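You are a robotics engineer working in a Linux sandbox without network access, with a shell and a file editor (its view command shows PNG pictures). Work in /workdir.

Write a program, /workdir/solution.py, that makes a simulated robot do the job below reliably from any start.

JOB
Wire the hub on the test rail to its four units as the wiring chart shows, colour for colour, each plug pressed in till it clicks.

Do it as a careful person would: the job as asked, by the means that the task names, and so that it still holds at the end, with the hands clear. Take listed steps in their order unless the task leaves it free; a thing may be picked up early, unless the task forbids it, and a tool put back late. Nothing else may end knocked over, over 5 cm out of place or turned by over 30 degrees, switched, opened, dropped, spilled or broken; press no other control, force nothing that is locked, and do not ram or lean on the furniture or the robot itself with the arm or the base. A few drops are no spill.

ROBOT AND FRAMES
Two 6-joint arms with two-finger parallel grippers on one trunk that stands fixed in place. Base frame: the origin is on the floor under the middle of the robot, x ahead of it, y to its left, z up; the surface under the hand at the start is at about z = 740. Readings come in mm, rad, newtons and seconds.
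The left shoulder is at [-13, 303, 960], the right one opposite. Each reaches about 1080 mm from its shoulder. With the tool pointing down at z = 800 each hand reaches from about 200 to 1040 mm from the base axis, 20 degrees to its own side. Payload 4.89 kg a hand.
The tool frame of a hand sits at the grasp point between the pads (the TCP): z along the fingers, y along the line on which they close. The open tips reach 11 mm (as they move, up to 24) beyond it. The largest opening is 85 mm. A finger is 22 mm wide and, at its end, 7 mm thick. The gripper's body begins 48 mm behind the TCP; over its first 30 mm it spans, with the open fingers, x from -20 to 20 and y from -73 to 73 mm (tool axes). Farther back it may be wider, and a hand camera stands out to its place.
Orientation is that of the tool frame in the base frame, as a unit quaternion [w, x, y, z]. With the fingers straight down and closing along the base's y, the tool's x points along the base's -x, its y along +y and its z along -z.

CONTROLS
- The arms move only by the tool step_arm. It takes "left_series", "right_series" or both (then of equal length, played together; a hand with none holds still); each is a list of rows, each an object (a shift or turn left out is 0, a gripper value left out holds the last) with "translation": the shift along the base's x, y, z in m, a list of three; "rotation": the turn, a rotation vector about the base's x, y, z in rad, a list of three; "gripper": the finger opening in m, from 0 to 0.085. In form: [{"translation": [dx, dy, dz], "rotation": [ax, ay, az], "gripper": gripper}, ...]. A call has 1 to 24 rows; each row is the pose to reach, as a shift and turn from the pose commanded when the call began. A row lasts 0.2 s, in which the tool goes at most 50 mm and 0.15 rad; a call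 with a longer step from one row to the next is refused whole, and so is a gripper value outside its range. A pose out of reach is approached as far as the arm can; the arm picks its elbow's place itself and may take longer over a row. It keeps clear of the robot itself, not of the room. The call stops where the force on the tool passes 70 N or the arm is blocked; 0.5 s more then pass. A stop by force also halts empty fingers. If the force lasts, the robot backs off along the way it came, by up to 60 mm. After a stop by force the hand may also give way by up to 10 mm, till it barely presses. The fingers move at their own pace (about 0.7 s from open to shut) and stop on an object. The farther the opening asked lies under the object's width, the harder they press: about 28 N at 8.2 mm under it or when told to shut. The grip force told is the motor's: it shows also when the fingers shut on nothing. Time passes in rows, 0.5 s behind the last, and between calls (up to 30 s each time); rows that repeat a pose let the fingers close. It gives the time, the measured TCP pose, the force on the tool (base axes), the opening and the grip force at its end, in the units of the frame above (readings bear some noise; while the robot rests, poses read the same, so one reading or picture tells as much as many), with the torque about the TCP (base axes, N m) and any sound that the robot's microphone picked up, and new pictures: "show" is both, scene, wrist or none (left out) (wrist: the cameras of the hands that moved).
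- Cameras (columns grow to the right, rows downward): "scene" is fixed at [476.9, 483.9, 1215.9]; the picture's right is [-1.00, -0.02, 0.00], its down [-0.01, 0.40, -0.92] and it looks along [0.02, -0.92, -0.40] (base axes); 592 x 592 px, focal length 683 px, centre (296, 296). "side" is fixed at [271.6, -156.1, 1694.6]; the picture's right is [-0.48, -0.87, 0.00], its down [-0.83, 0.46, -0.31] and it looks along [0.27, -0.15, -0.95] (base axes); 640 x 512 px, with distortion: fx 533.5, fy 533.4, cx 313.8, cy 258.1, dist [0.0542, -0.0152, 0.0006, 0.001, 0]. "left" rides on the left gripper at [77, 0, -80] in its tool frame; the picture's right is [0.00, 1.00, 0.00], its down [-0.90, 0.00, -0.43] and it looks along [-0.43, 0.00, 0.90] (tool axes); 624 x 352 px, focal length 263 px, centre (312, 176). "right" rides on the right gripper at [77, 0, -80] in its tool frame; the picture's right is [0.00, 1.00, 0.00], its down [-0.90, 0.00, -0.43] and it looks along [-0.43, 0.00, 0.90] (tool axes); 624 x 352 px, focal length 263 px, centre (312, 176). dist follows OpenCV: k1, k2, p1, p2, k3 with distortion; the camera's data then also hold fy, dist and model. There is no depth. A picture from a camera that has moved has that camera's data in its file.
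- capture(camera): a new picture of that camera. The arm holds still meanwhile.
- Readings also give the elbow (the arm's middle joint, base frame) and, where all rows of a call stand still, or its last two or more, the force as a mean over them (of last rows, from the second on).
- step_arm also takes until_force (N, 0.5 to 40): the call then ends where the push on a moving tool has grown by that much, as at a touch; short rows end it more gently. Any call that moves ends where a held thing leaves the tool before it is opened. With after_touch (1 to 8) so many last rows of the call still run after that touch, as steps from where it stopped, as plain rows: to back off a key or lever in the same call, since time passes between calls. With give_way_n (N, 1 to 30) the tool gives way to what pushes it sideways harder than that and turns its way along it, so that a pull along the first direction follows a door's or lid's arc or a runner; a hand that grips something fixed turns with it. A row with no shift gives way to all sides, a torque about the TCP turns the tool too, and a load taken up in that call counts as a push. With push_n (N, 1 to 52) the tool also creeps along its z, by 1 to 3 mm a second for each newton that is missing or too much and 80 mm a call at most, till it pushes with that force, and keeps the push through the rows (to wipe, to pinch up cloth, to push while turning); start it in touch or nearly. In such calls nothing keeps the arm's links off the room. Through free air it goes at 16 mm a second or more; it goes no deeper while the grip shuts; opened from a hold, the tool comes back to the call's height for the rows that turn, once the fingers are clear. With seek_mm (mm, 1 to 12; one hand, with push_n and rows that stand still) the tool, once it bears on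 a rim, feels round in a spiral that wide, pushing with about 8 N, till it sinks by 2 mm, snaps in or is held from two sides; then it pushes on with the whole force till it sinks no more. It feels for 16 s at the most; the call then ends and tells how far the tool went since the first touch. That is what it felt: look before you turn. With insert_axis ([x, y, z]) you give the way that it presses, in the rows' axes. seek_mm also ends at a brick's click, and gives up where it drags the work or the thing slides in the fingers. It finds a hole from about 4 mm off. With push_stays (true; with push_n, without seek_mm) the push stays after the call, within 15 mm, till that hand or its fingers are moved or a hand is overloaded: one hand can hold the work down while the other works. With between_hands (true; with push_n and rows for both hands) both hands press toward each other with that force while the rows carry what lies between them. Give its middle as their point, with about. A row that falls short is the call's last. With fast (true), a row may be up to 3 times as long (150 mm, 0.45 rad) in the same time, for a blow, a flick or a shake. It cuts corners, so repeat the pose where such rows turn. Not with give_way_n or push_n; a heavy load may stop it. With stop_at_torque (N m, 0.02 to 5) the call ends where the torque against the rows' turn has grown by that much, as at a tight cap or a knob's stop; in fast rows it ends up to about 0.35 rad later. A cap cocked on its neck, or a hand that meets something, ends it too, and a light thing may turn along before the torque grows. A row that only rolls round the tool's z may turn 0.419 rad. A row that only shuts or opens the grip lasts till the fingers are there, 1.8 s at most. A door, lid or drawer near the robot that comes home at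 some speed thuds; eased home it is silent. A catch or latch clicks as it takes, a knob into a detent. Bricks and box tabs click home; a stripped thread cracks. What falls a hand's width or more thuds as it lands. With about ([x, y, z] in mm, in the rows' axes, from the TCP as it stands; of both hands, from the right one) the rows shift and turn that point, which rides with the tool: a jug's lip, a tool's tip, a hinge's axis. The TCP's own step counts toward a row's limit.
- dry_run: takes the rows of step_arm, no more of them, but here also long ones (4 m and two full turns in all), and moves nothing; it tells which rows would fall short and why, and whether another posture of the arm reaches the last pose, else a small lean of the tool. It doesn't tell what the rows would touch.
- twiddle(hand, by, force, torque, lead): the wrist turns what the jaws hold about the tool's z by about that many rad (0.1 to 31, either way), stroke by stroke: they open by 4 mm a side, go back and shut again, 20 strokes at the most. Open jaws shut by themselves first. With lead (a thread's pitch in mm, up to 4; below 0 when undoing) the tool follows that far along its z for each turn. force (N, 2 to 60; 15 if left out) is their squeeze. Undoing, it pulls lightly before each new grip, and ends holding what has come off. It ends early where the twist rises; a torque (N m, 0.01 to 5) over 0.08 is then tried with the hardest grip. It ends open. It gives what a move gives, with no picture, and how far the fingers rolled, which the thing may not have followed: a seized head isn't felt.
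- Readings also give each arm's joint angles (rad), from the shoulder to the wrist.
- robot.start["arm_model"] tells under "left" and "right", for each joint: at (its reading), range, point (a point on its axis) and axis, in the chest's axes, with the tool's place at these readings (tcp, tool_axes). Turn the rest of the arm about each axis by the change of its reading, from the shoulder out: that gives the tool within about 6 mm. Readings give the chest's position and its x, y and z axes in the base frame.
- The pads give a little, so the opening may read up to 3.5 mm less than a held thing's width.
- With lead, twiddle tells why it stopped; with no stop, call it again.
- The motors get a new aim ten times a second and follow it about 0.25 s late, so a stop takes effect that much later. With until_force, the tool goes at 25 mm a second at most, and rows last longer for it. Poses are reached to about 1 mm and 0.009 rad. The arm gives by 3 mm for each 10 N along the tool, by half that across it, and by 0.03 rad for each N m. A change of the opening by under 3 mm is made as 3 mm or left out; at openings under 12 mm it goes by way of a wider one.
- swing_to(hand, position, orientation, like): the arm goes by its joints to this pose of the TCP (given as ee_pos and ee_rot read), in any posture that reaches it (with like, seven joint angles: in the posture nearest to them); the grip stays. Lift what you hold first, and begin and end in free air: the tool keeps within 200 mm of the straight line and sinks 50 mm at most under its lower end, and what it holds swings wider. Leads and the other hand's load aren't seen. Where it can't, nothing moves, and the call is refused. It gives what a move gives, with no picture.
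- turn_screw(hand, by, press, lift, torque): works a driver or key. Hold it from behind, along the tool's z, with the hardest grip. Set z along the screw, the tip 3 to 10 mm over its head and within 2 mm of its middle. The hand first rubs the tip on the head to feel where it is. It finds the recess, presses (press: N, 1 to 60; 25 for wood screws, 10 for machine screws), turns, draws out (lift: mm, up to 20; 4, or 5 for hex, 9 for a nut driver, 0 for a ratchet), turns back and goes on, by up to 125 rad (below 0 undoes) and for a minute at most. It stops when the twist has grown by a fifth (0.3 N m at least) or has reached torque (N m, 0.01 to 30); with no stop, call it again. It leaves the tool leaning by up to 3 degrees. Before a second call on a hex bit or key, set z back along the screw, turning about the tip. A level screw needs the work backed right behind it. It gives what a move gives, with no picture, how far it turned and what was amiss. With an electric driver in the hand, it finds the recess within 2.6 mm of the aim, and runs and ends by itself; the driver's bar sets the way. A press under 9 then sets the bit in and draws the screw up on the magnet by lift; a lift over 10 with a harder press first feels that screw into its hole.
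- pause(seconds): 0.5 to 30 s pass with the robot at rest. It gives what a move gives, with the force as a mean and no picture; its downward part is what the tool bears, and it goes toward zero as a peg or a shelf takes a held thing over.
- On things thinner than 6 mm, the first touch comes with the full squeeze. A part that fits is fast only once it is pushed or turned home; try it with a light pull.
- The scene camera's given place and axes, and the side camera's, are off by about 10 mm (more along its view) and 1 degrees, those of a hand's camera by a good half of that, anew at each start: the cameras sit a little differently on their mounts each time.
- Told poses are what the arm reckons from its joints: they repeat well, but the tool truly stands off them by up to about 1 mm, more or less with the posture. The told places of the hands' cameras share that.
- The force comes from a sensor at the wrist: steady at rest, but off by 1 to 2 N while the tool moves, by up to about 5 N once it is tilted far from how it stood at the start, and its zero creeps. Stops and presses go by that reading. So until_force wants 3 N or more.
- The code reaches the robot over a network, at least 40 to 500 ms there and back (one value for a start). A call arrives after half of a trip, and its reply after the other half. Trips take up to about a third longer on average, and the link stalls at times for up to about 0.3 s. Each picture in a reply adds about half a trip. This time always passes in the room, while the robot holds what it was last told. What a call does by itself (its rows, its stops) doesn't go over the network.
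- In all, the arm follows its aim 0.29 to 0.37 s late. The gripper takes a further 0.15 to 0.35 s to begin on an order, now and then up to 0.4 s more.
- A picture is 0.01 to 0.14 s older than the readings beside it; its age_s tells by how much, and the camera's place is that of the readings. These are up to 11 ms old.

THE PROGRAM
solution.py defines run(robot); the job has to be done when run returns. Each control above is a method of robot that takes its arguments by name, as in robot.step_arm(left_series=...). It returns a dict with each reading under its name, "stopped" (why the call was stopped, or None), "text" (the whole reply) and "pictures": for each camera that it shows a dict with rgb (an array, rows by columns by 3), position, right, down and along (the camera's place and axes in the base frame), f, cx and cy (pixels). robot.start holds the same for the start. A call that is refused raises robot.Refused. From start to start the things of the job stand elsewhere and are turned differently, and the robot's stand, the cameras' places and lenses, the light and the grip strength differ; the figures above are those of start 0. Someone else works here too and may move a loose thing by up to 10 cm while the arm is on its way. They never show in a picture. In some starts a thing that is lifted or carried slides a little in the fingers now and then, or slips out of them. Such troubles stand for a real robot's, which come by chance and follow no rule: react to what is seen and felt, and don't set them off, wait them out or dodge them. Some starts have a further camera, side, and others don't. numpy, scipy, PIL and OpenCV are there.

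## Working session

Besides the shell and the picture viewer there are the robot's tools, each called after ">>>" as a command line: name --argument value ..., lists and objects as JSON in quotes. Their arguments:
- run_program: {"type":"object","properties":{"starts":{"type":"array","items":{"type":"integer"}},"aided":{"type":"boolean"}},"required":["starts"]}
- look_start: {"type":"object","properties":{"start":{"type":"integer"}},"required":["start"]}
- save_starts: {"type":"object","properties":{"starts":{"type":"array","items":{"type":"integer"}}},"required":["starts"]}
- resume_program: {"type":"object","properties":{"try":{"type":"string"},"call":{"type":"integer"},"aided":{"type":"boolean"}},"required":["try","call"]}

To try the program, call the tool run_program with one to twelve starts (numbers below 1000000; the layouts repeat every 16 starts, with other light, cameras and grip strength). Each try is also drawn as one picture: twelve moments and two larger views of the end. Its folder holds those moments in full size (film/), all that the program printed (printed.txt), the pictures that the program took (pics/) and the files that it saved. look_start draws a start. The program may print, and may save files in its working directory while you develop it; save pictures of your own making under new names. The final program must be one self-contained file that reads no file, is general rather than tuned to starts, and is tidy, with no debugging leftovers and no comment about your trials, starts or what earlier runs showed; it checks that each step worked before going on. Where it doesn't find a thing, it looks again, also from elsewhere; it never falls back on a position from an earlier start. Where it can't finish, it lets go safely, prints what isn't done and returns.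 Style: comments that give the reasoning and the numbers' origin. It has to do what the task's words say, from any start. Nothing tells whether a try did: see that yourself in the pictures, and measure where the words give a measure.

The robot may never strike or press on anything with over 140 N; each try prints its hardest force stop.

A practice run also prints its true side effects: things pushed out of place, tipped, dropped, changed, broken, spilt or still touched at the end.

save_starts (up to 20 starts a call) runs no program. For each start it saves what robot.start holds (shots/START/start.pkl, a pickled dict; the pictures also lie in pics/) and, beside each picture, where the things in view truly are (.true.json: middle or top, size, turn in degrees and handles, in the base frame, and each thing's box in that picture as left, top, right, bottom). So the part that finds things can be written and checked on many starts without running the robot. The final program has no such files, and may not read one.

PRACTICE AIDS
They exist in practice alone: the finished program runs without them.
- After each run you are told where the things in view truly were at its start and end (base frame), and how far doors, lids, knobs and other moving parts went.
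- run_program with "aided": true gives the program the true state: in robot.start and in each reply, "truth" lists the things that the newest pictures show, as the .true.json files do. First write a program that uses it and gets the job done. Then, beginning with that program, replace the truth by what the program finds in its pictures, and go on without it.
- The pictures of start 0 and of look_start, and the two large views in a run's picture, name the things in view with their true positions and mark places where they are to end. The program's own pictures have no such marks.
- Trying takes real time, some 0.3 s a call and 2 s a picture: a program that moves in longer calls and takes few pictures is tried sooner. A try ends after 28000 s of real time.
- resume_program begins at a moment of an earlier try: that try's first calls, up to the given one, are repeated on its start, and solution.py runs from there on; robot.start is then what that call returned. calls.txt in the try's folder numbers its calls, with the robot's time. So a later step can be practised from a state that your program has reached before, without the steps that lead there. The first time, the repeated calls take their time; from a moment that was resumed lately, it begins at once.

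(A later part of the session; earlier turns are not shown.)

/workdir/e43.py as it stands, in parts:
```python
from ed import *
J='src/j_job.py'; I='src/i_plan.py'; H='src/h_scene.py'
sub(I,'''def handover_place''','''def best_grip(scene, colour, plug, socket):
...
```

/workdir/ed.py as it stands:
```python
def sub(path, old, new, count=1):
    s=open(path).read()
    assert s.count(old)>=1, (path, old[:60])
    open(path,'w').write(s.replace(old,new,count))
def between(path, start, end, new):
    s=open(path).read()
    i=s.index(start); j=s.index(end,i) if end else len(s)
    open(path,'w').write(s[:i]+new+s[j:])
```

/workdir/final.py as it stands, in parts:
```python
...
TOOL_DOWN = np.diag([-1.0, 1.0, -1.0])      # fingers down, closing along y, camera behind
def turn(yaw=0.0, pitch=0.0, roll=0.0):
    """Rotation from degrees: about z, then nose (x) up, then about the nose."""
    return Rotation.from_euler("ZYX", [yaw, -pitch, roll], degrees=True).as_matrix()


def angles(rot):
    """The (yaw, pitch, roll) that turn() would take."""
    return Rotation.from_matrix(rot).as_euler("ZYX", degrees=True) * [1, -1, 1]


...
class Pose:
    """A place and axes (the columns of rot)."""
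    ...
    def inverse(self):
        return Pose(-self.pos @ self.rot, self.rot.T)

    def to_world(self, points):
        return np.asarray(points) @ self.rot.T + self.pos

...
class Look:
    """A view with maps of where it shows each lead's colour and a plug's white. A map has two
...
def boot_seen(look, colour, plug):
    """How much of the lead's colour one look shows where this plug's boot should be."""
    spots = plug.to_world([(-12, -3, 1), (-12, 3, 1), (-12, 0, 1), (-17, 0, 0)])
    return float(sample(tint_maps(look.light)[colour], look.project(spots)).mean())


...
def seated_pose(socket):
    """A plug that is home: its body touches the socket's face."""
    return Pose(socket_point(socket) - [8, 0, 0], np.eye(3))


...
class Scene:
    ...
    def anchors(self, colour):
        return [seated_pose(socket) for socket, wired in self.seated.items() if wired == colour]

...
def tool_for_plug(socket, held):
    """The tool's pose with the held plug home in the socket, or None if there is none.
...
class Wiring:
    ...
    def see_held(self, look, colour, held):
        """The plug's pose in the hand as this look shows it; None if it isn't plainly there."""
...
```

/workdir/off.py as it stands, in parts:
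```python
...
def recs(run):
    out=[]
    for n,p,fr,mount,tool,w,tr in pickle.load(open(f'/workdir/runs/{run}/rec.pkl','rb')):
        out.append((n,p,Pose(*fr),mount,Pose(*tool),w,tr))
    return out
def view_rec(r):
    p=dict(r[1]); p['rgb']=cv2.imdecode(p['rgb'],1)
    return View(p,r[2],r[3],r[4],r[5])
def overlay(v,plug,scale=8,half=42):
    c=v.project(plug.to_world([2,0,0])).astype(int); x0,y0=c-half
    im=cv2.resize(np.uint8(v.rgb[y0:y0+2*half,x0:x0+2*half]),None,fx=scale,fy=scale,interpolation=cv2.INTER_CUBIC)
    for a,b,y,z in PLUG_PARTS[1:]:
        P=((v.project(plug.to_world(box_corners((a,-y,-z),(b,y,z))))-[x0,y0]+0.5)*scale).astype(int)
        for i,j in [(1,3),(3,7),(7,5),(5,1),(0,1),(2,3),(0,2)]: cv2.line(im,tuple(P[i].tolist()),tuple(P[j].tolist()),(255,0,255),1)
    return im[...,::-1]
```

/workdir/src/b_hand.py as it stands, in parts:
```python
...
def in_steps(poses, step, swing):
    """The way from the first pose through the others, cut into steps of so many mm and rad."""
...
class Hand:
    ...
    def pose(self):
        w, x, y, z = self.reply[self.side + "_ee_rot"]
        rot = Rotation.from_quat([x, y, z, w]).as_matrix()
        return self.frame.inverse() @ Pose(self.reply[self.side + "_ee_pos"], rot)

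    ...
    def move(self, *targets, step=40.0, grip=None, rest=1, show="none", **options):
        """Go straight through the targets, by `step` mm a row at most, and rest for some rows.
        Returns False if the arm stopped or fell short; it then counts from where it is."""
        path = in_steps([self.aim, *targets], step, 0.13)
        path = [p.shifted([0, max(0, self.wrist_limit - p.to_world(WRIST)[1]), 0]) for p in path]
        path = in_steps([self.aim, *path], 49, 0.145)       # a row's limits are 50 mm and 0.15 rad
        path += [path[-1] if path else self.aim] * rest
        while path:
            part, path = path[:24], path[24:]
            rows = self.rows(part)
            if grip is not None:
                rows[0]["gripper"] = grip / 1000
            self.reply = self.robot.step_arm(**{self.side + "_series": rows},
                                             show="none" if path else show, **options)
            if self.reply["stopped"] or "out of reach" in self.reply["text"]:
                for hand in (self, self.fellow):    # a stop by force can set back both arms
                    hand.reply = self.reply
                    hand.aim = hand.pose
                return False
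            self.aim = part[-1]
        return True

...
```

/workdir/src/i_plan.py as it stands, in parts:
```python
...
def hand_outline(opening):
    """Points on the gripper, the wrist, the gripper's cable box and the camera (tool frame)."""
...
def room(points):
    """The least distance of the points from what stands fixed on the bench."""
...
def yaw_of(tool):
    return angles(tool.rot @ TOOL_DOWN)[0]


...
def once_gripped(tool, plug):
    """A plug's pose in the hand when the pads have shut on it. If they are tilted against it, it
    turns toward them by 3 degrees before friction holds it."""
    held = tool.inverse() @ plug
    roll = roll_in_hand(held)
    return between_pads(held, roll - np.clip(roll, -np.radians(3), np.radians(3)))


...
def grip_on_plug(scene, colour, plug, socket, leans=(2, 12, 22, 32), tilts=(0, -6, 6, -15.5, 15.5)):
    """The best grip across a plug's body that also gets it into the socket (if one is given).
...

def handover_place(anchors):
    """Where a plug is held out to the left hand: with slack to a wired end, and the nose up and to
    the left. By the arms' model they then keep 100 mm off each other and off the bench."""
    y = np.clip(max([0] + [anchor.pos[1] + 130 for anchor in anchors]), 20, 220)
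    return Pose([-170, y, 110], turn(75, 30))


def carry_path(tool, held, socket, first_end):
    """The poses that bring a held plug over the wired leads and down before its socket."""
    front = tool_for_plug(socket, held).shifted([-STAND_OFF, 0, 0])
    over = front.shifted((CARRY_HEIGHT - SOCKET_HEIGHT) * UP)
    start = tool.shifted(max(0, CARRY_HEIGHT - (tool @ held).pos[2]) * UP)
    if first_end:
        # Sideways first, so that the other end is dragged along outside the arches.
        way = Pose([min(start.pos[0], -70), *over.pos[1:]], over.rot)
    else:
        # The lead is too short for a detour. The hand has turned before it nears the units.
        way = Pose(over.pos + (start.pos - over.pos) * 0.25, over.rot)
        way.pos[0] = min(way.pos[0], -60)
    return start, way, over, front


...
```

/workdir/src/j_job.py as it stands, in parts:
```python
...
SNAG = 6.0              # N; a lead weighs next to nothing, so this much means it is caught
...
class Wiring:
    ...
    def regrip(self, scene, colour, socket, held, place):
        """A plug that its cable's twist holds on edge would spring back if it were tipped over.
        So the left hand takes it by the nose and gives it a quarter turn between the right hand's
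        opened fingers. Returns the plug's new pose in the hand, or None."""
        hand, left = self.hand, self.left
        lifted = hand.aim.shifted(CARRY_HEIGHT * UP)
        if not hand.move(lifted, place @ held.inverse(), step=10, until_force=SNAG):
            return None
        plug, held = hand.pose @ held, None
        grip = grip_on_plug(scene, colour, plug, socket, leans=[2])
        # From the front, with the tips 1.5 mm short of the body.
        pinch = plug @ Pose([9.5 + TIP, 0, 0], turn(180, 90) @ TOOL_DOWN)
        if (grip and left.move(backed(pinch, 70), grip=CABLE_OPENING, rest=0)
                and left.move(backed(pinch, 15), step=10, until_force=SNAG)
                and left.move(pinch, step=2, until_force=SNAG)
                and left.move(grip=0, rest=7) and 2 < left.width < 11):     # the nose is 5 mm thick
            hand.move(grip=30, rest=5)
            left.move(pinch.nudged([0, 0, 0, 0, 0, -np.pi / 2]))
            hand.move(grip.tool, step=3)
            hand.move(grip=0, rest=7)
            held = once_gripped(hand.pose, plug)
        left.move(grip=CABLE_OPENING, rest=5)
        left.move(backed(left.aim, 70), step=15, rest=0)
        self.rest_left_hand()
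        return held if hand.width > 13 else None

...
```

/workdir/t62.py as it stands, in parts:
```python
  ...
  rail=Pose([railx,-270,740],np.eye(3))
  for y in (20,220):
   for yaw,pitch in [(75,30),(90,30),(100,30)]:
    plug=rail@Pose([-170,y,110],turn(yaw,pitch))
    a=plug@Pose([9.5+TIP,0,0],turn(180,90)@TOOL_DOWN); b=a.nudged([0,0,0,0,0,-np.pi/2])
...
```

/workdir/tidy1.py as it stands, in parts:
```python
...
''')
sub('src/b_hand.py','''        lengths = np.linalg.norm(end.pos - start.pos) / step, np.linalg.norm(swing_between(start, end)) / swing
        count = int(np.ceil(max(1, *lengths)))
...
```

View /workdir/v/a.png

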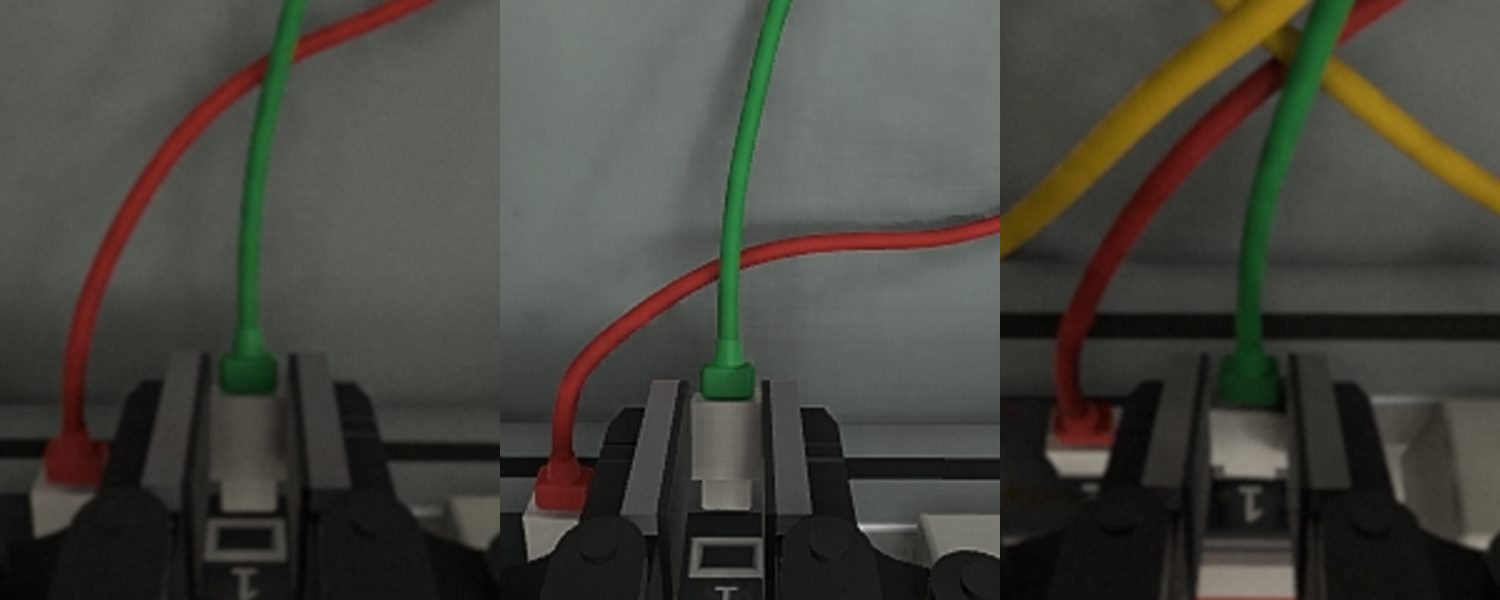

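```bash
cd /workdir && cat > t66.py <<'E'
exec(open('off.py').read())
w=Wiring.__new__(Wiring); ims=[]
fp=fit_plug
def fit_plug(*a):
    o=fp(*a); t=a[0][0].view.tool.inverse()@o[0]
    print('  fit',t.pos.round(1),angles(t.rot@TOOL_DOWN if t.rot[2,2]<0 else t.rot).round(),'world',angles(o[0].rot).round(),'%.4f'%o[1],'boot %.2f'%boot_seen(a[0][0],'green',o[0])); ims.append(overlay(a[0][0].view,o[0],5,45)); return o
for run,call,p,lean in [('049_start182',216,(-6.9,0,19.4),2),('049_start150',218,(-6.8,0,19.0),2)]:
    R=recs(run); r=[r for r in R if r[0]==call][0]
    look=Look(view_rec(r)); tool=look.view.tool
    held=Pose([-p[0],0,p[2]],(turn(pitch=lean)@TOOL_DOWN).T)
    held=Pose(p,held.rot)
    print(run,(tool@held).pos.round(1),angles((tool@held).rot).round())
    h=w.see_held(look,'green',held)
    print(h and (h.pos.round(1), bool(tool_for_plug('HUB 1',h))))
cv2.imwrite('v/a.png',np.hstack(ims[:3]))
E
python t66.py | tail -20
```

```text
049_start182 [-26.3  51.1  54.1] [-0. -0.  0.]
  fit [-6.8  0.6 22.5] [-1. 14. -1.] world [ 1. 16.  1.] 0.0057 boot 0.98
  fit [-7.8  0.6 23. ] [-1. 20. -1.] world [ 1. 22.  1.] 0.0056 boot 0.98
(array([-6.7,  0.5, 21.7]), False)
049_start150 [-26.7  50.9  53.7] [-0.  0. -0.]
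  fit [-6.   0.3 22.6] [ 1. -0.  2.] world [-1.  2. -2.] 0.0098 boot 0.82
  fit [-4.8  0.2 24.6] [ 1. 19.  2.] world [-1. 21. -2.] 0.0066 boot 0.94
(array([-3.8,  0.1, 23.5]), False)
```

View /workdir/v/a.png

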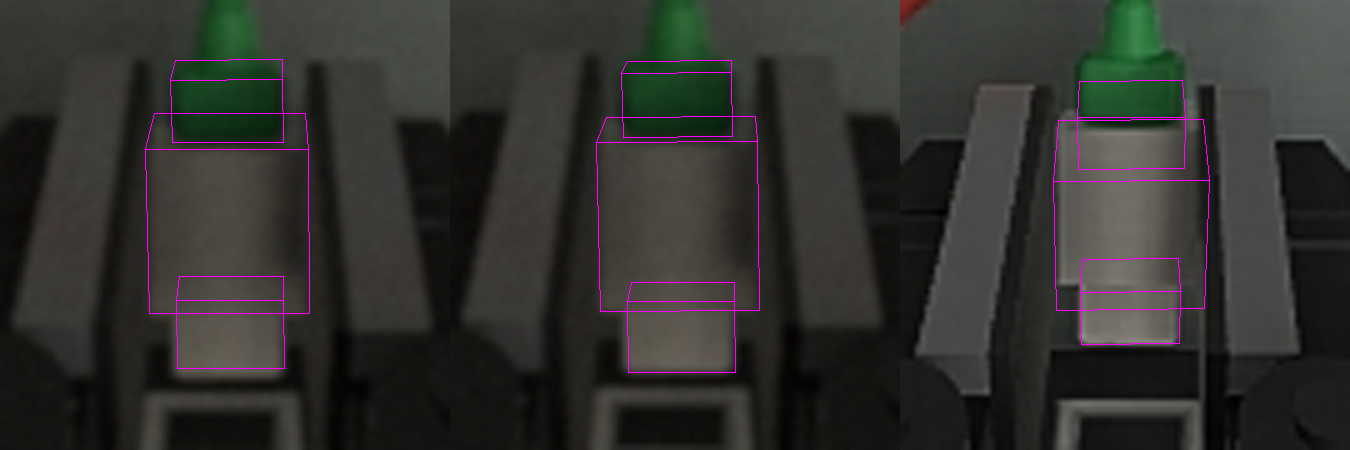

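```bash
cd /workdir && grep -c "=carry" runs/0[2-4]*/log.txt | awk -F: '{s+=$2} END {print s}'; for f in $(grep -l "=carry.*False" runs/0[2-4]*/log.txt); do echo $f; grep -B4 "=carry.*False" $f | grep "call" | cut -c1-110; done
```

```text
763
runs/020_start1/log.txt
    call 283 t 693.10 <-183.0,78.3,27.7|7,2,-15> w 15.60 F [-0.4, -0.9, 0.8]  
    call 284 t 696.40 <-183.1,78.2,96.4|7,2,-15> w 0.00 F [-1.0, -0.8, 0.1]  8 : the held thing left the tool;
runs/026_start43/log.txt
    call 106 t 291.30 <-186.5,34.0,25.6|-12,2,6> w 15.60 F [-0.6, -0.3, 0.7]  
    call 107 t 294.00 <-187.1,34.2,76.0|-12,2,6> w 0.00 F [-1.4, -0.1, 0.5]  6 : the held thing left the tool;
runs/037_start150/log.txt
    call 707 t 1794.90 <-330.2,171.4,26.9|43,2,-15> w 16.00 F [-1.5, -0.2, 0.8]  
    call 708 t 1799.80 <-330.2,134.5,97.8|39,2,-15> w 0.00 F [-1.7, -0.4, 0.4]  12 : the held thing left the t
runs/038_start166/log.txt
    call 55 t 922.90 <-99.5,45.4,161.1|9,6,-13> w 15.70 F [0.4, 0.5, -0.0]  
runs/042_start150/log.txt
    call 412 t 1067.90 <-181.5,19.3,27.1|49,2,-15> w 15.60 F [-0.6, -0.0, 1.0]  
    call 413 t 1071.90 <-181.8,7.4,98.7|47,2,-15> w 0.00 F [-0.8, 0.3, 0.2]  10 : the held thing left the tool
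runs/044_start102/log.txt
    call 177 t 510.20 <-273.0,-14.6,28.8|159,31,18> w 14.80 F [-4.3, 2.8, 2.7]  
    call 178 t 519.00 <-187.6,67.6,99.1|80,24,9> w 14.80 F [0.5, 0.6, 2.9]  20 : the force on the tool changed
runs/045_start102/log.txt
    call 1051 t 2846.40 <-192.3,184.1,31.3|11,-18,-14> w 15.90 F [-4.0, 0.7, -1.2]  
    call 1052 t 2849.20 <-192.8,183.9,82.0|11,-18,-14> w 0.00 F [-3.6, 0.5, -1.8]  6 : the held thing left the
runs/049_start102/log.txt
    call L 463 t 1170.30 <-162.5,48.1,126.5|-105,60,-0> w 4.40 F [-0.5, 1.8, 4.5]  
    call 467 t 1180.80 <-180.2,4.3,125.3|76,32,-16> w 15.90 F [4.5, -2.6, 2.9]  
    call 471 t 1198.10 <-179.7,-189.4,99.9|4,3,-12> w 15.60 F [0.5, 0.9, -1.0]  22 : the force on the tool cha
    call 638 t 1639.70 <-147.3,-9.1,30.2|-36,2,21> w 15.60 F [1.5, -1.6, 1.8]  
    call 639 t 1649.30 <-73.0,-132.8,97.5|-4,2,-9> w 15.60 F [-1.1, 0.8, -1.6]  23 : the force on the tool cha
    call 661 t 1707.20 <-160.6,-33.9,28.2|-39,2,24> w 15.90 F [1.5, -1.7, 4.4]  
    call 662 t 1717.40 <-66.7,-156.7,97.8|0,-0,-14> w 15.90 F [-2.0, 0.4, -1.8]  24 : the force on the tool ch
    call L 715 t 1865.10 <-162.4,106.6,126.8|-105,60,-0> w 4.40 F [-1.3, 2.3, 4.4]  
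    call 719 t 1875.80 <-179.9,63.0,126.3|75,32,-16> w 15.60 F [3.5, -2.8, 3.5]  
    call 723 t 1892.50 <-92.9,-94.4,109.6|15,8,-10> w 15.20 F [-0.6, -0.6, -0.7]  21 : the force on the tool c
```

```bash
cd /workdir && python - <<'E'
from ed import *
sub('src/b_hand.py','''            part, path = path[:24], path[24:]
''','''            count = 24
            if "until_force" in options:
                # The force reading drifts by up to 5 N as the tool tilts; each call zeroes it anew.
                count = next((k for k, pose in enumerate(path[:24], 1)
                              if pose.rot[:, 2] @ self.aim.rot[:, 2] < np.cos(0.2)), 24)
            part, path = path[:count], path[count:]
''')
sub('src/j_job.py','''        if not hand.move(lifted, place @ held.inverse(), step=10, until_force=SNAG):
            return None
        plug, held''','''        # The last joint can't pass the half turn, so a wide turn to the left goes round the front.
        turned = Pose(lifted.pos, turn(max(0, -60 - yaw_of(lifted))) @ lifted.rot)
        if not hand.move(lifted, turned, place @ held.inverse(), step=10, until_force=SNAG):
            return None
        plug, held''')
between('src/i_plan.py','def handover_place','def carry_path','''def handover_place(anchors):
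    """Where a plug is held out to the left hand, nose up and to the left: with slack to a wired end,
    else well off the arches. By the arms' model they keep 100 mm off each other and the bench."""
    x, y = (-170, np.clip(anchors[0].pos[1] + 130, 20, 220)) if anchors else (-230, 20)
    return Pose([x, y, 110], turn(75, 30))


''')
E
sed -i 's/for y in (20,220):/for x,y in ((-230,20),):/; s/for yaw,pitch in \[.*\]:/for yaw,pitch in [(75,30)]:/; s/Pose(\[-170,y,110\]/Pose([x,y,110]/' t62.py; python t62.py | tail -3
python - <<'E'
import os; os.chdir('/workdir')
exec(open('off.py').read())
class S: 
    base=Pose([-687,270,-740],np.eye(3))
    def points(s,c): return np.zeros((1,3))
    others=points
for rx in (680,786):
  S.base=Pose([-rx,270,-740],np.eye(3))
  for an in ([],[seated_pose('TELEMETRY')],[seated_pose('HUB 4')],[seated_pose('RECEIVER')]):
    p=handover_place(an)
    for sock in ('TELEMETRY','COMPASS','RECEIVER'):
        g=grip_on_plug(S(),'blue',p,sock,leans=[2]); held=once_gripped(g.tool,p)
        path=in_steps([g.tool,*carry_path(g.tool,held,sock,not an)[:-1]],10,.13)
        print(rx,p.pos,sock[:3],round(g.cost,1),'room %.0f'%min(room(q.to_world(hand_outline(15))) for q in path),'low %.0f'%min(q.to_world(hand_outline(15))[:,2].min() for q in path),end=' | ')
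    print()
E
```

```text
686 20 75 30 e0 gap109 z136 zr162 handz67 hh-3.1 jump8 q5[31,89] q6[-73,30] cam [-1.   0.3 -0. ] R [-17.   1.   0. 143. 143.  58. -92.] Ry -258
786 20 75 30 e0 gap109 z136 zr162 handz67 hh-3.1 jump8 q5[30,89] q6[-79,23] cam [-1.   0.3 -0. ] R [-13.  14.  -0. 129. 144.  58. -88.] Ry -267
680 [-230.   20.  110.] TEL 2.1 room 21 low 72 | 680 [-230.   20.  110.] COM 0.1 room 21 low 68 | 680 [-230.   20.  110.] REC 0.1 room 21 low 68 | 
680 [-170.   20.  110.] TEL 2.1 room 21 low 72 | 680 [-170.   20.  110.] COM 0.1 room 21 low 68 | 680 [-170.   20.  110.] REC 0.1 room 21 low 68 | 
680 [-170.   79.  110.] TEL 2.1 room 21 low 72 | 680 [-170.   79.  110.] COM 0.1 room 21 low 68 | 680 [-170.   79.  110.] REC 0.1 room 21 low 68 | 
680 [-170.  220.  110.] TEL 2.1 room 21 low 72 | 680 [-170.  220.  110.] COM 0.1 room 21 low 68 | 680 [-170.  220.  110.] REC 0.1 room 21 low 68 | 
786 [-230.   20.  110.] TEL 2.1 room 21 low 72 | 786 [-230.   20.  110.] COM 0.1 room 21 low 68 | 786 [-230.   20.  110.] REC 0.1 room 21 low 68 | 
786 [-170.   20.  110.] TEL 2.1 room 21 low 72 | 786 [-170.   20.  110.] COM 0.1 room 21 low 68 | 786 [-170.   20.  110.] REC 0.1 room 21 low 68 | 
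786 [-170.   79.  110.] TEL 2.1 room 21 low 72 | 786 [-170.   79.  110.] COM 0.1 room 21 low 68 | 786 [-170.   79.  110.] REC 0.1 room 21 low 68 | 
786 [-170.  220.  110.] TEL 2.1 room 21 low 72 | 786 [-170.  220.  110.] COM 0.1 room 21 low 68 | 786 [-170.  220.  110.] REC 0.1 room 21 low 68 | 
```

```bash
cd /workdir && ls && cat build.sh && wc -l src/*.py && sed -n 1,120p src/a_base.py
```

```text
build.sh
common.py
dev.py
e0.npy
e40.py
e41.py
e42.py
e43.py
ed.py
ev.py
final.py
fl.sh
keep
lg.sh
lib0.py
map.py
mkrec.py
mkx.py
off.py
pics
runs
shots
sm.py
solution.py
src
st.py
start0
t1.py
t10.py
t11.py
t12.py
t13.py
t14.py
t15.py
t16.py
t17.py
t18.py
t19.py
t2.py
t20.py
t21.py
t22.py
t23.py
t24.py
t25.py
t3.py
t30.py
t31.py
t32.py
t33.py
t4.py
t40.py
t41.py
t42.py
t43.py
t44.py
t45.py
t5.py
t50.py
t51.py
t52.py
t53.py
t54.py
t55.py
t56.py
t57.py
t58.py
t59.py
t6.py
t60.py
t61.py
t62.py
t63.py
t64.py
t65.py
t66.py
t7.py
t8.py
t9.py
tidy1.py
top.py
v
x10.py
x11.py
x12.py
x13.py
x3.py
x4.py
x5.py
x6.py
x7.py
x8.py
x9.py
xs.py
#!/bin/bash
cd /workdir; cat src/[a-p]_*.py > final.py; if [ "$1" = final ]; then cp final.py solution.py; else cat final.py dev.py $1 > solution.py; fi; python -m pyflakes final.py 2>/dev/null; python -c "import ast;ast.parse(open('solution.py').read())"
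   93 src/a_base.py
   93 src/b_hand.py
   49 src/c_view.py
   31 src/collect.py
  113 src/d_rail.py
  174 src/e_leads.py
  113 src/f_fit.py
   32 src/g_chart.py
  120 src/h_scene.py
  316 src/i_plan.py
  471 src/j_job.py
    8 src/x0.py
   35 src/x1.py
   34 src/x2.py
 1682 total
"""Wire the hub on the test rail to its four units, as the chart behind the rail shows.

The right arm does the job with its hand camera. It first finds the rail by its eight sockets,
which also calibrates the camera, and reads the chart. Then it works in rounds: look the bench
over, do one thing, look again. That one thing is to draw a lead out of the way by its cable, or
to take a plug, line it up before its socket and press it in till the latch clicks. Every round
sees anew which plugs are home, so whatever has slipped, moved or come out is simply done again.
"""
import itertools
from collections import Counter, namedtuple
from functools import cached_property

import cv2
import numpy as np
from scipy import ndimage
from scipy.optimize import isotonic_regression, least_squares
from scipy.sparse.csgraph import dijkstra
from scipy.spatial import cKDTree, distance_matrix
from scipy.spatial.transform import Rotation

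# ---------------------------------------------------------------------------------------------
# The things of the job. Lengths are in mm, measured in calibrated hand-camera pictures.
# ---------------------------------------------------------------------------------------------

# Where each socket sits along the rail, from the hub's middle, positive to the robot's left.
SOCKETS = {"RECEIVER": 205.0, "AIRSPEED": 125.0, "HUB 1": 51.0, "HUB 2": 17.0,
           "HUB 3": -17.0, "HUB 4": -51.0, "COMPASS": -125.0, "TELEMETRY": -205.0}
COLOURS = ("red", "yellow", "green", "blue")
LEAD_LENGTH = 350.0         # from one plug's middle to the other's
SOCKET_HEIGHT = 54.2        # a socket's middle above the bench
BENCH_GUESS = 740.0         # given with the task; the calibration measures it anew

# A wall runs along the bench's right edge, 330 mm from the hub's middle. The right forearm ends
# 175 mm to the right of the wrist's middle, which lies 242 mm behind the TCP (the arm's model).
WALL = -330.0
WRIST_LIMIT = WALL + 175.0
WRIST = np.array([0.0, 0.0, -242.0])

UP = np.array([0.0, 0.0, 1.0])
TOOL_DOWN = np.diag([-1.0, 1.0, -1.0])      # fingers down, closing along y, camera behind


def turn(yaw=0.0, pitch=0.0, roll=0.0):
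    """Rotation from degrees: about z, then nose (x) up, then about the nose."""
    return Rotation.from_euler("ZYX", [yaw, -pitch, roll], degrees=True).as_matrix()


def angles(rot):
    """The (yaw, pitch, roll) that turn() would take."""
    return Rotation.from_matrix(rot).as_euler("ZYX", degrees=True) * [1, -1, 1]


def heading_of(direction):
    return np.degrees(np.arctan2(direction[1], direction[0]))


def spin(vector):
    return Rotation.from_rotvec(vector).as_matrix()


class Pose:
    """A place and axes (the columns of rot)."""

    def __init__(self, pos, rot):
        self.pos, self.rot = np.array(pos, float), np.array(rot, float)

    def __matmul__(self, other):
        return Pose(self.to_world(other.pos), self.rot @ other.rot)

    def inverse(self):
        return Pose(-self.pos @ self.rot, self.rot.T)

    def to_world(self, points):
        return np.asarray(points) @ self.rot.T + self.pos

    def to_local(self, points):
        return (np.asarray(points) - self.pos) @ self.rot

    def shifted(self, by):
        return Pose(self.pos + by, self.rot)

    def nudged(self, step):
        """Moved by step[:3] and turned by step[3:], both in its own axes."""
        return self @ Pose(step[:3], spin(step[3:]))

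    def towards(self, other, share):
        turned = spin(share * swing_between(self, other)) @ self.rot
        return Pose(self.pos + share * (other.pos - self.pos), turned)


def swing_between(first, second):
    """The rotation vector that turns one pose into the other."""
    return Rotation.from_matrix(second.rot @ first.rot.T).as_rotvec()
```

```bash
cd /workdir && cat src/b_hand.py src/c_view.py src/d_rail.py
```

```text
# ---------------------------------------------------------------------------------------------
# Moving a hand
# ---------------------------------------------------------------------------------------------

def in_steps(poses, step, swing):
    """The way from the first pose through the others, cut into steps of so many mm and rad."""
    path = []
    for start, end in zip(poses[:-1], poses[1:]):
        way, angle = np.linalg.norm(end.pos - start.pos), np.linalg.norm(swing_between(start, end))
        count = int(np.ceil(max(1, way / step, angle / swing)))
        path += [start.towards(end, k / count) for k in range(1, count + 1)]
    return path


class Hand:
    """One arm, driven to absolute poses in a frame of our choice. step_arm counts from the
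    commanded pose, so that is kept here, apart from the measured one."""

    def __init__(self, robot, side):
        self.robot, self.side = robot, side
        self.reply = robot.start
        self.frame = Pose(np.zeros(3), np.eye(3))
        self.aim = self.pose
        self.wrist_limit = -np.inf  # every row keeps the wrist's y above this
        self.mount = np.zeros(6)    # how the camera truly sits, against its told place
        self.fellow = None          # the other hand

    @property
    def pose(self):
        w, x, y, z = self.reply[self.side + "_ee_rot"]
        rot = Rotation.from_quat([x, y, z, w]).as_matrix()
        return self.frame.inverse() @ Pose(self.reply[self.side + "_ee_pos"], rot)

    @property
    def width(self):
        return self.reply[self.side + "_grip_width"]

    @property
    def force(self):
        reading = self.reply.get(self.side + "_mean force") or self.reply[self.side + "_ft_force"]
        return np.array(reading) @ self.frame.rot

    @property
    def clicked(self):
        return any(word in str(self.reply.get("heard")) for word in ("snap", "click"))

    def work_in(self, frame):
        self.aim = frame.inverse() @ self.frame @ self.aim
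        self.frame = frame

    def rows(self, poses):
        return [{"translation": (self.frame.rot @ (pose.pos - self.aim.pos) / 1000).tolist(),
                 "rotation": (self.frame.rot @ swing_between(self.aim, pose)).tolist()} for pose in poses]

    def can_go(self, *targets):
        """Whether the arm gets through the targets without meeting a joint's end or the trunk."""
        return "fall short" not in self.robot.dry_run(**{self.side + "_series": self.rows(targets)})["text"]

    def move(self, *targets, step=40.0, grip=None, rest=1, show="none", **options):
        """Go straight through the targets, by `step` mm a row at most, and rest for some rows.
        Returns False if the arm stopped or fell short; it then counts from where it is."""
        path = in_steps([self.aim, *targets], step, 0.13)
        path = [p.shifted([0, max(0, self.wrist_limit - p.to_world(WRIST)[1]), 0]) for p in path]
        path = in_steps([self.aim, *path], 49, 0.145)       # a row's limits are 50 mm and 0.15 rad
        path += [path[-1] if path else self.aim] * rest
        while path:
            count = 24
            if "until_force" in options:
                # The force reading drifts by up to 5 N as the tool tilts; each call zeroes it anew.
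                count = next((k for k, pose in enumerate(path[:24], 1)
                              if pose.rot[:, 2] @ self.aim.rot[:, 2] < np.cos(0.2)), 24)
            part, path = path[:count], path[count:]
            rows = self.rows(part)
            if grip is not None:
                rows[0]["gripper"] = grip / 1000
            self.reply = self.robot.step_arm(**{self.side + "_series": rows},
                                             show="none" if path else show, **options)
            if self.reply["stopped"] or "out of reach" in self.reply["text"]:
                for hand in (self, self.fellow):    # a stop by force can set back both arms
                    hand.reply = self.reply
                    hand.aim = hand.pose
                return False
            self.aim = part[-1]
        return True

    def look(self, *targets, **options):
        """Go through the targets and take a picture, once the arm (0.37 s late) has settled."""
        self.move(*targets, rest=2, show="wrist", **options)
        if self.side not in self.reply["pictures"]:
            self.move(rest=2, show="wrist")
        return View(self.reply["pictures"][self.side], self.frame, self.mount, self.pose, self.width)


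# ---------------------------------------------------------------------------------------------
# Pictures
# ---------------------------------------------------------------------------------------------

def sample(image, pixels):
    """Bilinear values at an array of (column, row); 0 outside the picture."""
    flat = np.asarray(pixels, np.float32).reshape(-1, 2)
    count = len(flat)
    grid = np.zeros((count // 1024 + 1) * 1024 * 2, np.float32)    # remap takes no longer rows
    grid[:2 * count] = flat.ravel()
    values = cv2.remap(image, grid.reshape(-1, 1024, 2), None, cv2.INTER_LINEAR)
    return values.reshape((-1,) + image.shape[2:])[:count].reshape(np.shape(pixels)[:-1] + image.shape[2:])


class View:
    """One picture of a hand camera, with the camera's corrected pose."""

    def __init__(self, picture, frame, mount, tool, opening):
        self.rgb = np.asarray(picture["rgb"], np.float32)
        self.darkest = self.rgb.min(axis=2)
        u, _, vt = np.linalg.svd(np.array([picture["right"], picture["down"], picture["along"]], float).T)
        self.told = frame.inverse() @ Pose(picture["position"], u @ vt)
        self.camera = self.told.nudged(mount)
        self.focal = float(picture["f"])
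        self.centre = np.array([picture["cx"], picture["cy"]]) - 0.5    # pixel middles count from 0
        self.tool, self.opening = tool, opening

    @property
    def pixels(self):
        rows, columns = self.darkest.shape
        return np.stack(np.meshgrid(np.arange(columns), np.arange(rows)), -1)

    def project(self, points, camera=None):
        local = (camera or self.camera).to_local(points)
        return local[..., :2] / np.maximum(local[..., 2:], 1.0) * self.focal + self.centre

    def outline(self, corners):
        return cv2.convexHull(np.int32(self.project(corners)))

    def rays(self, pixels):
        flat = (np.asarray(pixels, float) - self.centre) / self.focal
        return np.concatenate([flat, np.ones_like(flat[..., :1])], -1) @ self.camera.rot.T

    def on_level(self, pixels, height):
        """Where the pixels' rays meet a level plane."""
        rays = self.rays(pixels)
        return self.camera.pos + rays * (height - self.camera.pos[2]) / np.minimum(rays[..., 2:], -1e-3)


# ---------------------------------------------------------------------------------------------
# The rail. Its frame lies on the bench under the hub's middle, in the plane of the sockets:
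# x points into the sockets, y to the left along the rail, z up.
# ---------------------------------------------------------------------------------------------

def socket_point(name):
    return np.array([0.0, SOCKETS[name], SOCKET_HEIGHT])


def correlate(patch, pattern):
    """Normalised correlation; 4 grey levels are added to the spread so that grain scores low."""
    pattern = pattern - pattern.mean()
    ones = np.ones_like(pattern) / pattern.size
    mean, square, product = (cv2.matchTemplate(a, b, cv2.TM_CCORR) for a, b in
                             ((patch, ones), (patch ** 2, ones), (patch, pattern / pattern.size)))
    return product / (pattern.std() * np.sqrt(np.maximum(square - mean ** 2, 0) + 4.0 ** 2))


def socket_match(view, rail, middle, reach_y, reach_z, per_mm):
    """How much each place of the front plane, within reach of `middle` (rail frame), looks like
    a socket: a light frame of 16 x 11 round a dark slot of 12 x 7. Rows run up, columns left."""
    def grid(half_y, half_z):
        ny, nz = round(half_y * per_mm), round(half_z * per_mm)
        return np.meshgrid(np.arange(-ny, ny + 1) / per_mm, np.arange(-nz, nz + 1) / per_mm)

    y, z = grid(8, 5)
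    pattern = cv2.GaussianBlur(np.float32((abs(y) > 6.0) | (abs(z) > 3.5)), (0, 0), 0.5 * per_mm)
    y, z = grid(8 + reach_y, 5 + reach_z)
    pixels = view.project(rail.to_world(middle + np.stack([0 * y, y, z], -1)))
    # The darkest channel keeps the white frame and dims the units' colours.
    patch = sample(view.darkest, pixels)
    # The rail's black groove fits the frame's level bars too, so the upright bars must also fit.
    band = slice(3 * per_mm, -3 * per_mm)
    return correlate(patch, pattern) * np.clip(correlate(patch[band], pattern[band]) / 0.6, 0, 1)


def search_rail(view, guess, reach_x, reach_y, yaws, heights):
    """The rail pose near `guess` whose eight sockets fit one picture best."""
    xs = np.arange(-reach_x, reach_x + 1, 1.5)
    span = reach_y + 260
    scores = [socket_match(view, guess, np.array([x, 0, SOCKET_HEIGHT]), span, 0, 2)[0] for x in xs]
    scores = ndimage.maximum_filter(np.clip(np.float32(scores), 0, 1), (1, 3))
    eye = guess.to_local(view.camera.pos)
    best = (-1.0, guess)
    for yaw, height in itertools.product(yaws, heights):
        # Sockets at another height show on this plane as a row that is scaled about the camera.
        scale = (eye[2] - SOCKET_HEIGHT) / (eye[2] - SOCKET_HEIGHT - height)
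        total = 0
        for along in SOCKETS.values():
            dx, dy, _ = scale * along * turn(yaw)[:, 1]
            shift = np.float32([[1, 0, -2 * dy], [0, 1, -dx / 1.5]])
            total += cv2.warpAffine(scores, shift, scores.shape[::-1])
        row, column = np.unravel_index(np.argmax(total), total.shape)
        if total.max() / 8 > best[0]:
            middle = eye[:2] + (np.array([xs[row], column / 2 - span]) - eye[:2]) / scale
            best = (total.max() / 8, guess @ Pose([*middle, height], turn(yaw)))
    return best[1]


def rail_shows(view, rail):
    """Whether the sockets are there, each within the 4 mm that an uncalibrated camera may be off.
    Sockets match by about 0.8, other things by 0.3."""
    return np.mean([socket_match(view, rail, socket_point(name), 4, 4, 2).max() for name in SOCKETS]) > 0.55


def spot_socket(view, rail, name, reach):
    """A socket's middle as this picture shows it (rail frame), or None if it isn't plain."""
    per_mm = 4
    match = socket_match(view, rail, socket_point(name), reach, reach, per_mm)
    row, column = np.unravel_index(np.argmax(match), match.shape)
    if match.max() < 0.65 or not (0 < row < match.shape[0] - 1 and 0 < column < match.shape[1] - 1):
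        return None

    def peak(a, b, c):
        return 0.5 * (a - c) / (a - 2 * b + c - 1e-9)

    dy = column + peak(*match[row, column - 1:column + 2])
    dz = row + peak(*match[row - 1:row + 2, column])
    return socket_point(name) + [0, dy / per_mm - reach, dz / per_mm - reach]


def fit_rail_and_mount(views, rails):
    """Adjust the rail's pose and the camera's mounting together to the sockets in all views.
    `rails` holds a rough rail pose for each view. Returns rail, mount, sightings, miss in px."""
    rail, unknowns = rails[-1], np.zeros(10)

    def moved(x):
        return rail @ Pose(x[6:9], turn(x[9]))

    for reach in (4, 2):
        seen = []
        for view, rough in zip(views, rails):
            spots = {name: spot_socket(view, rough, name, reach) for name in SOCKETS}
            seen += [(view, socket_point(name), view.project(rough.to_world(spot)))
                     for name, spot in spots.items() if spot is not None]

        def misses(x):
            cameras = {view: view.told.nudged(x[:6]) for view in views}
            pose = moved(x)
            pixels = [view.project(pose.to_world(point), cameras[view]) - pixel
                      for view, point, pixel in seen]
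            # The mounting is stated to be off by about 6 mm and 0.01 rad; a sighting by 0.3 px.
            return np.concatenate(pixels + [0.3 * x[:3] / 6, 0.3 * x[3:6] / 0.01])

        fit = least_squares(misses, unknowns, loss="soft_l1", f_scale=0.4,
                            x_scale=[1, 1, 1, 0.01, 0.01, 0.01, 1, 1, 1, 1])
        unknowns = fit.x
        for view in views:
            view.camera = view.told.nudged(unknowns[:6])
        rails = [moved(unknowns)] * len(views)
    return moved(unknowns), unknowns[:6], len(seen), float(np.median(abs(fit.fun)))
```

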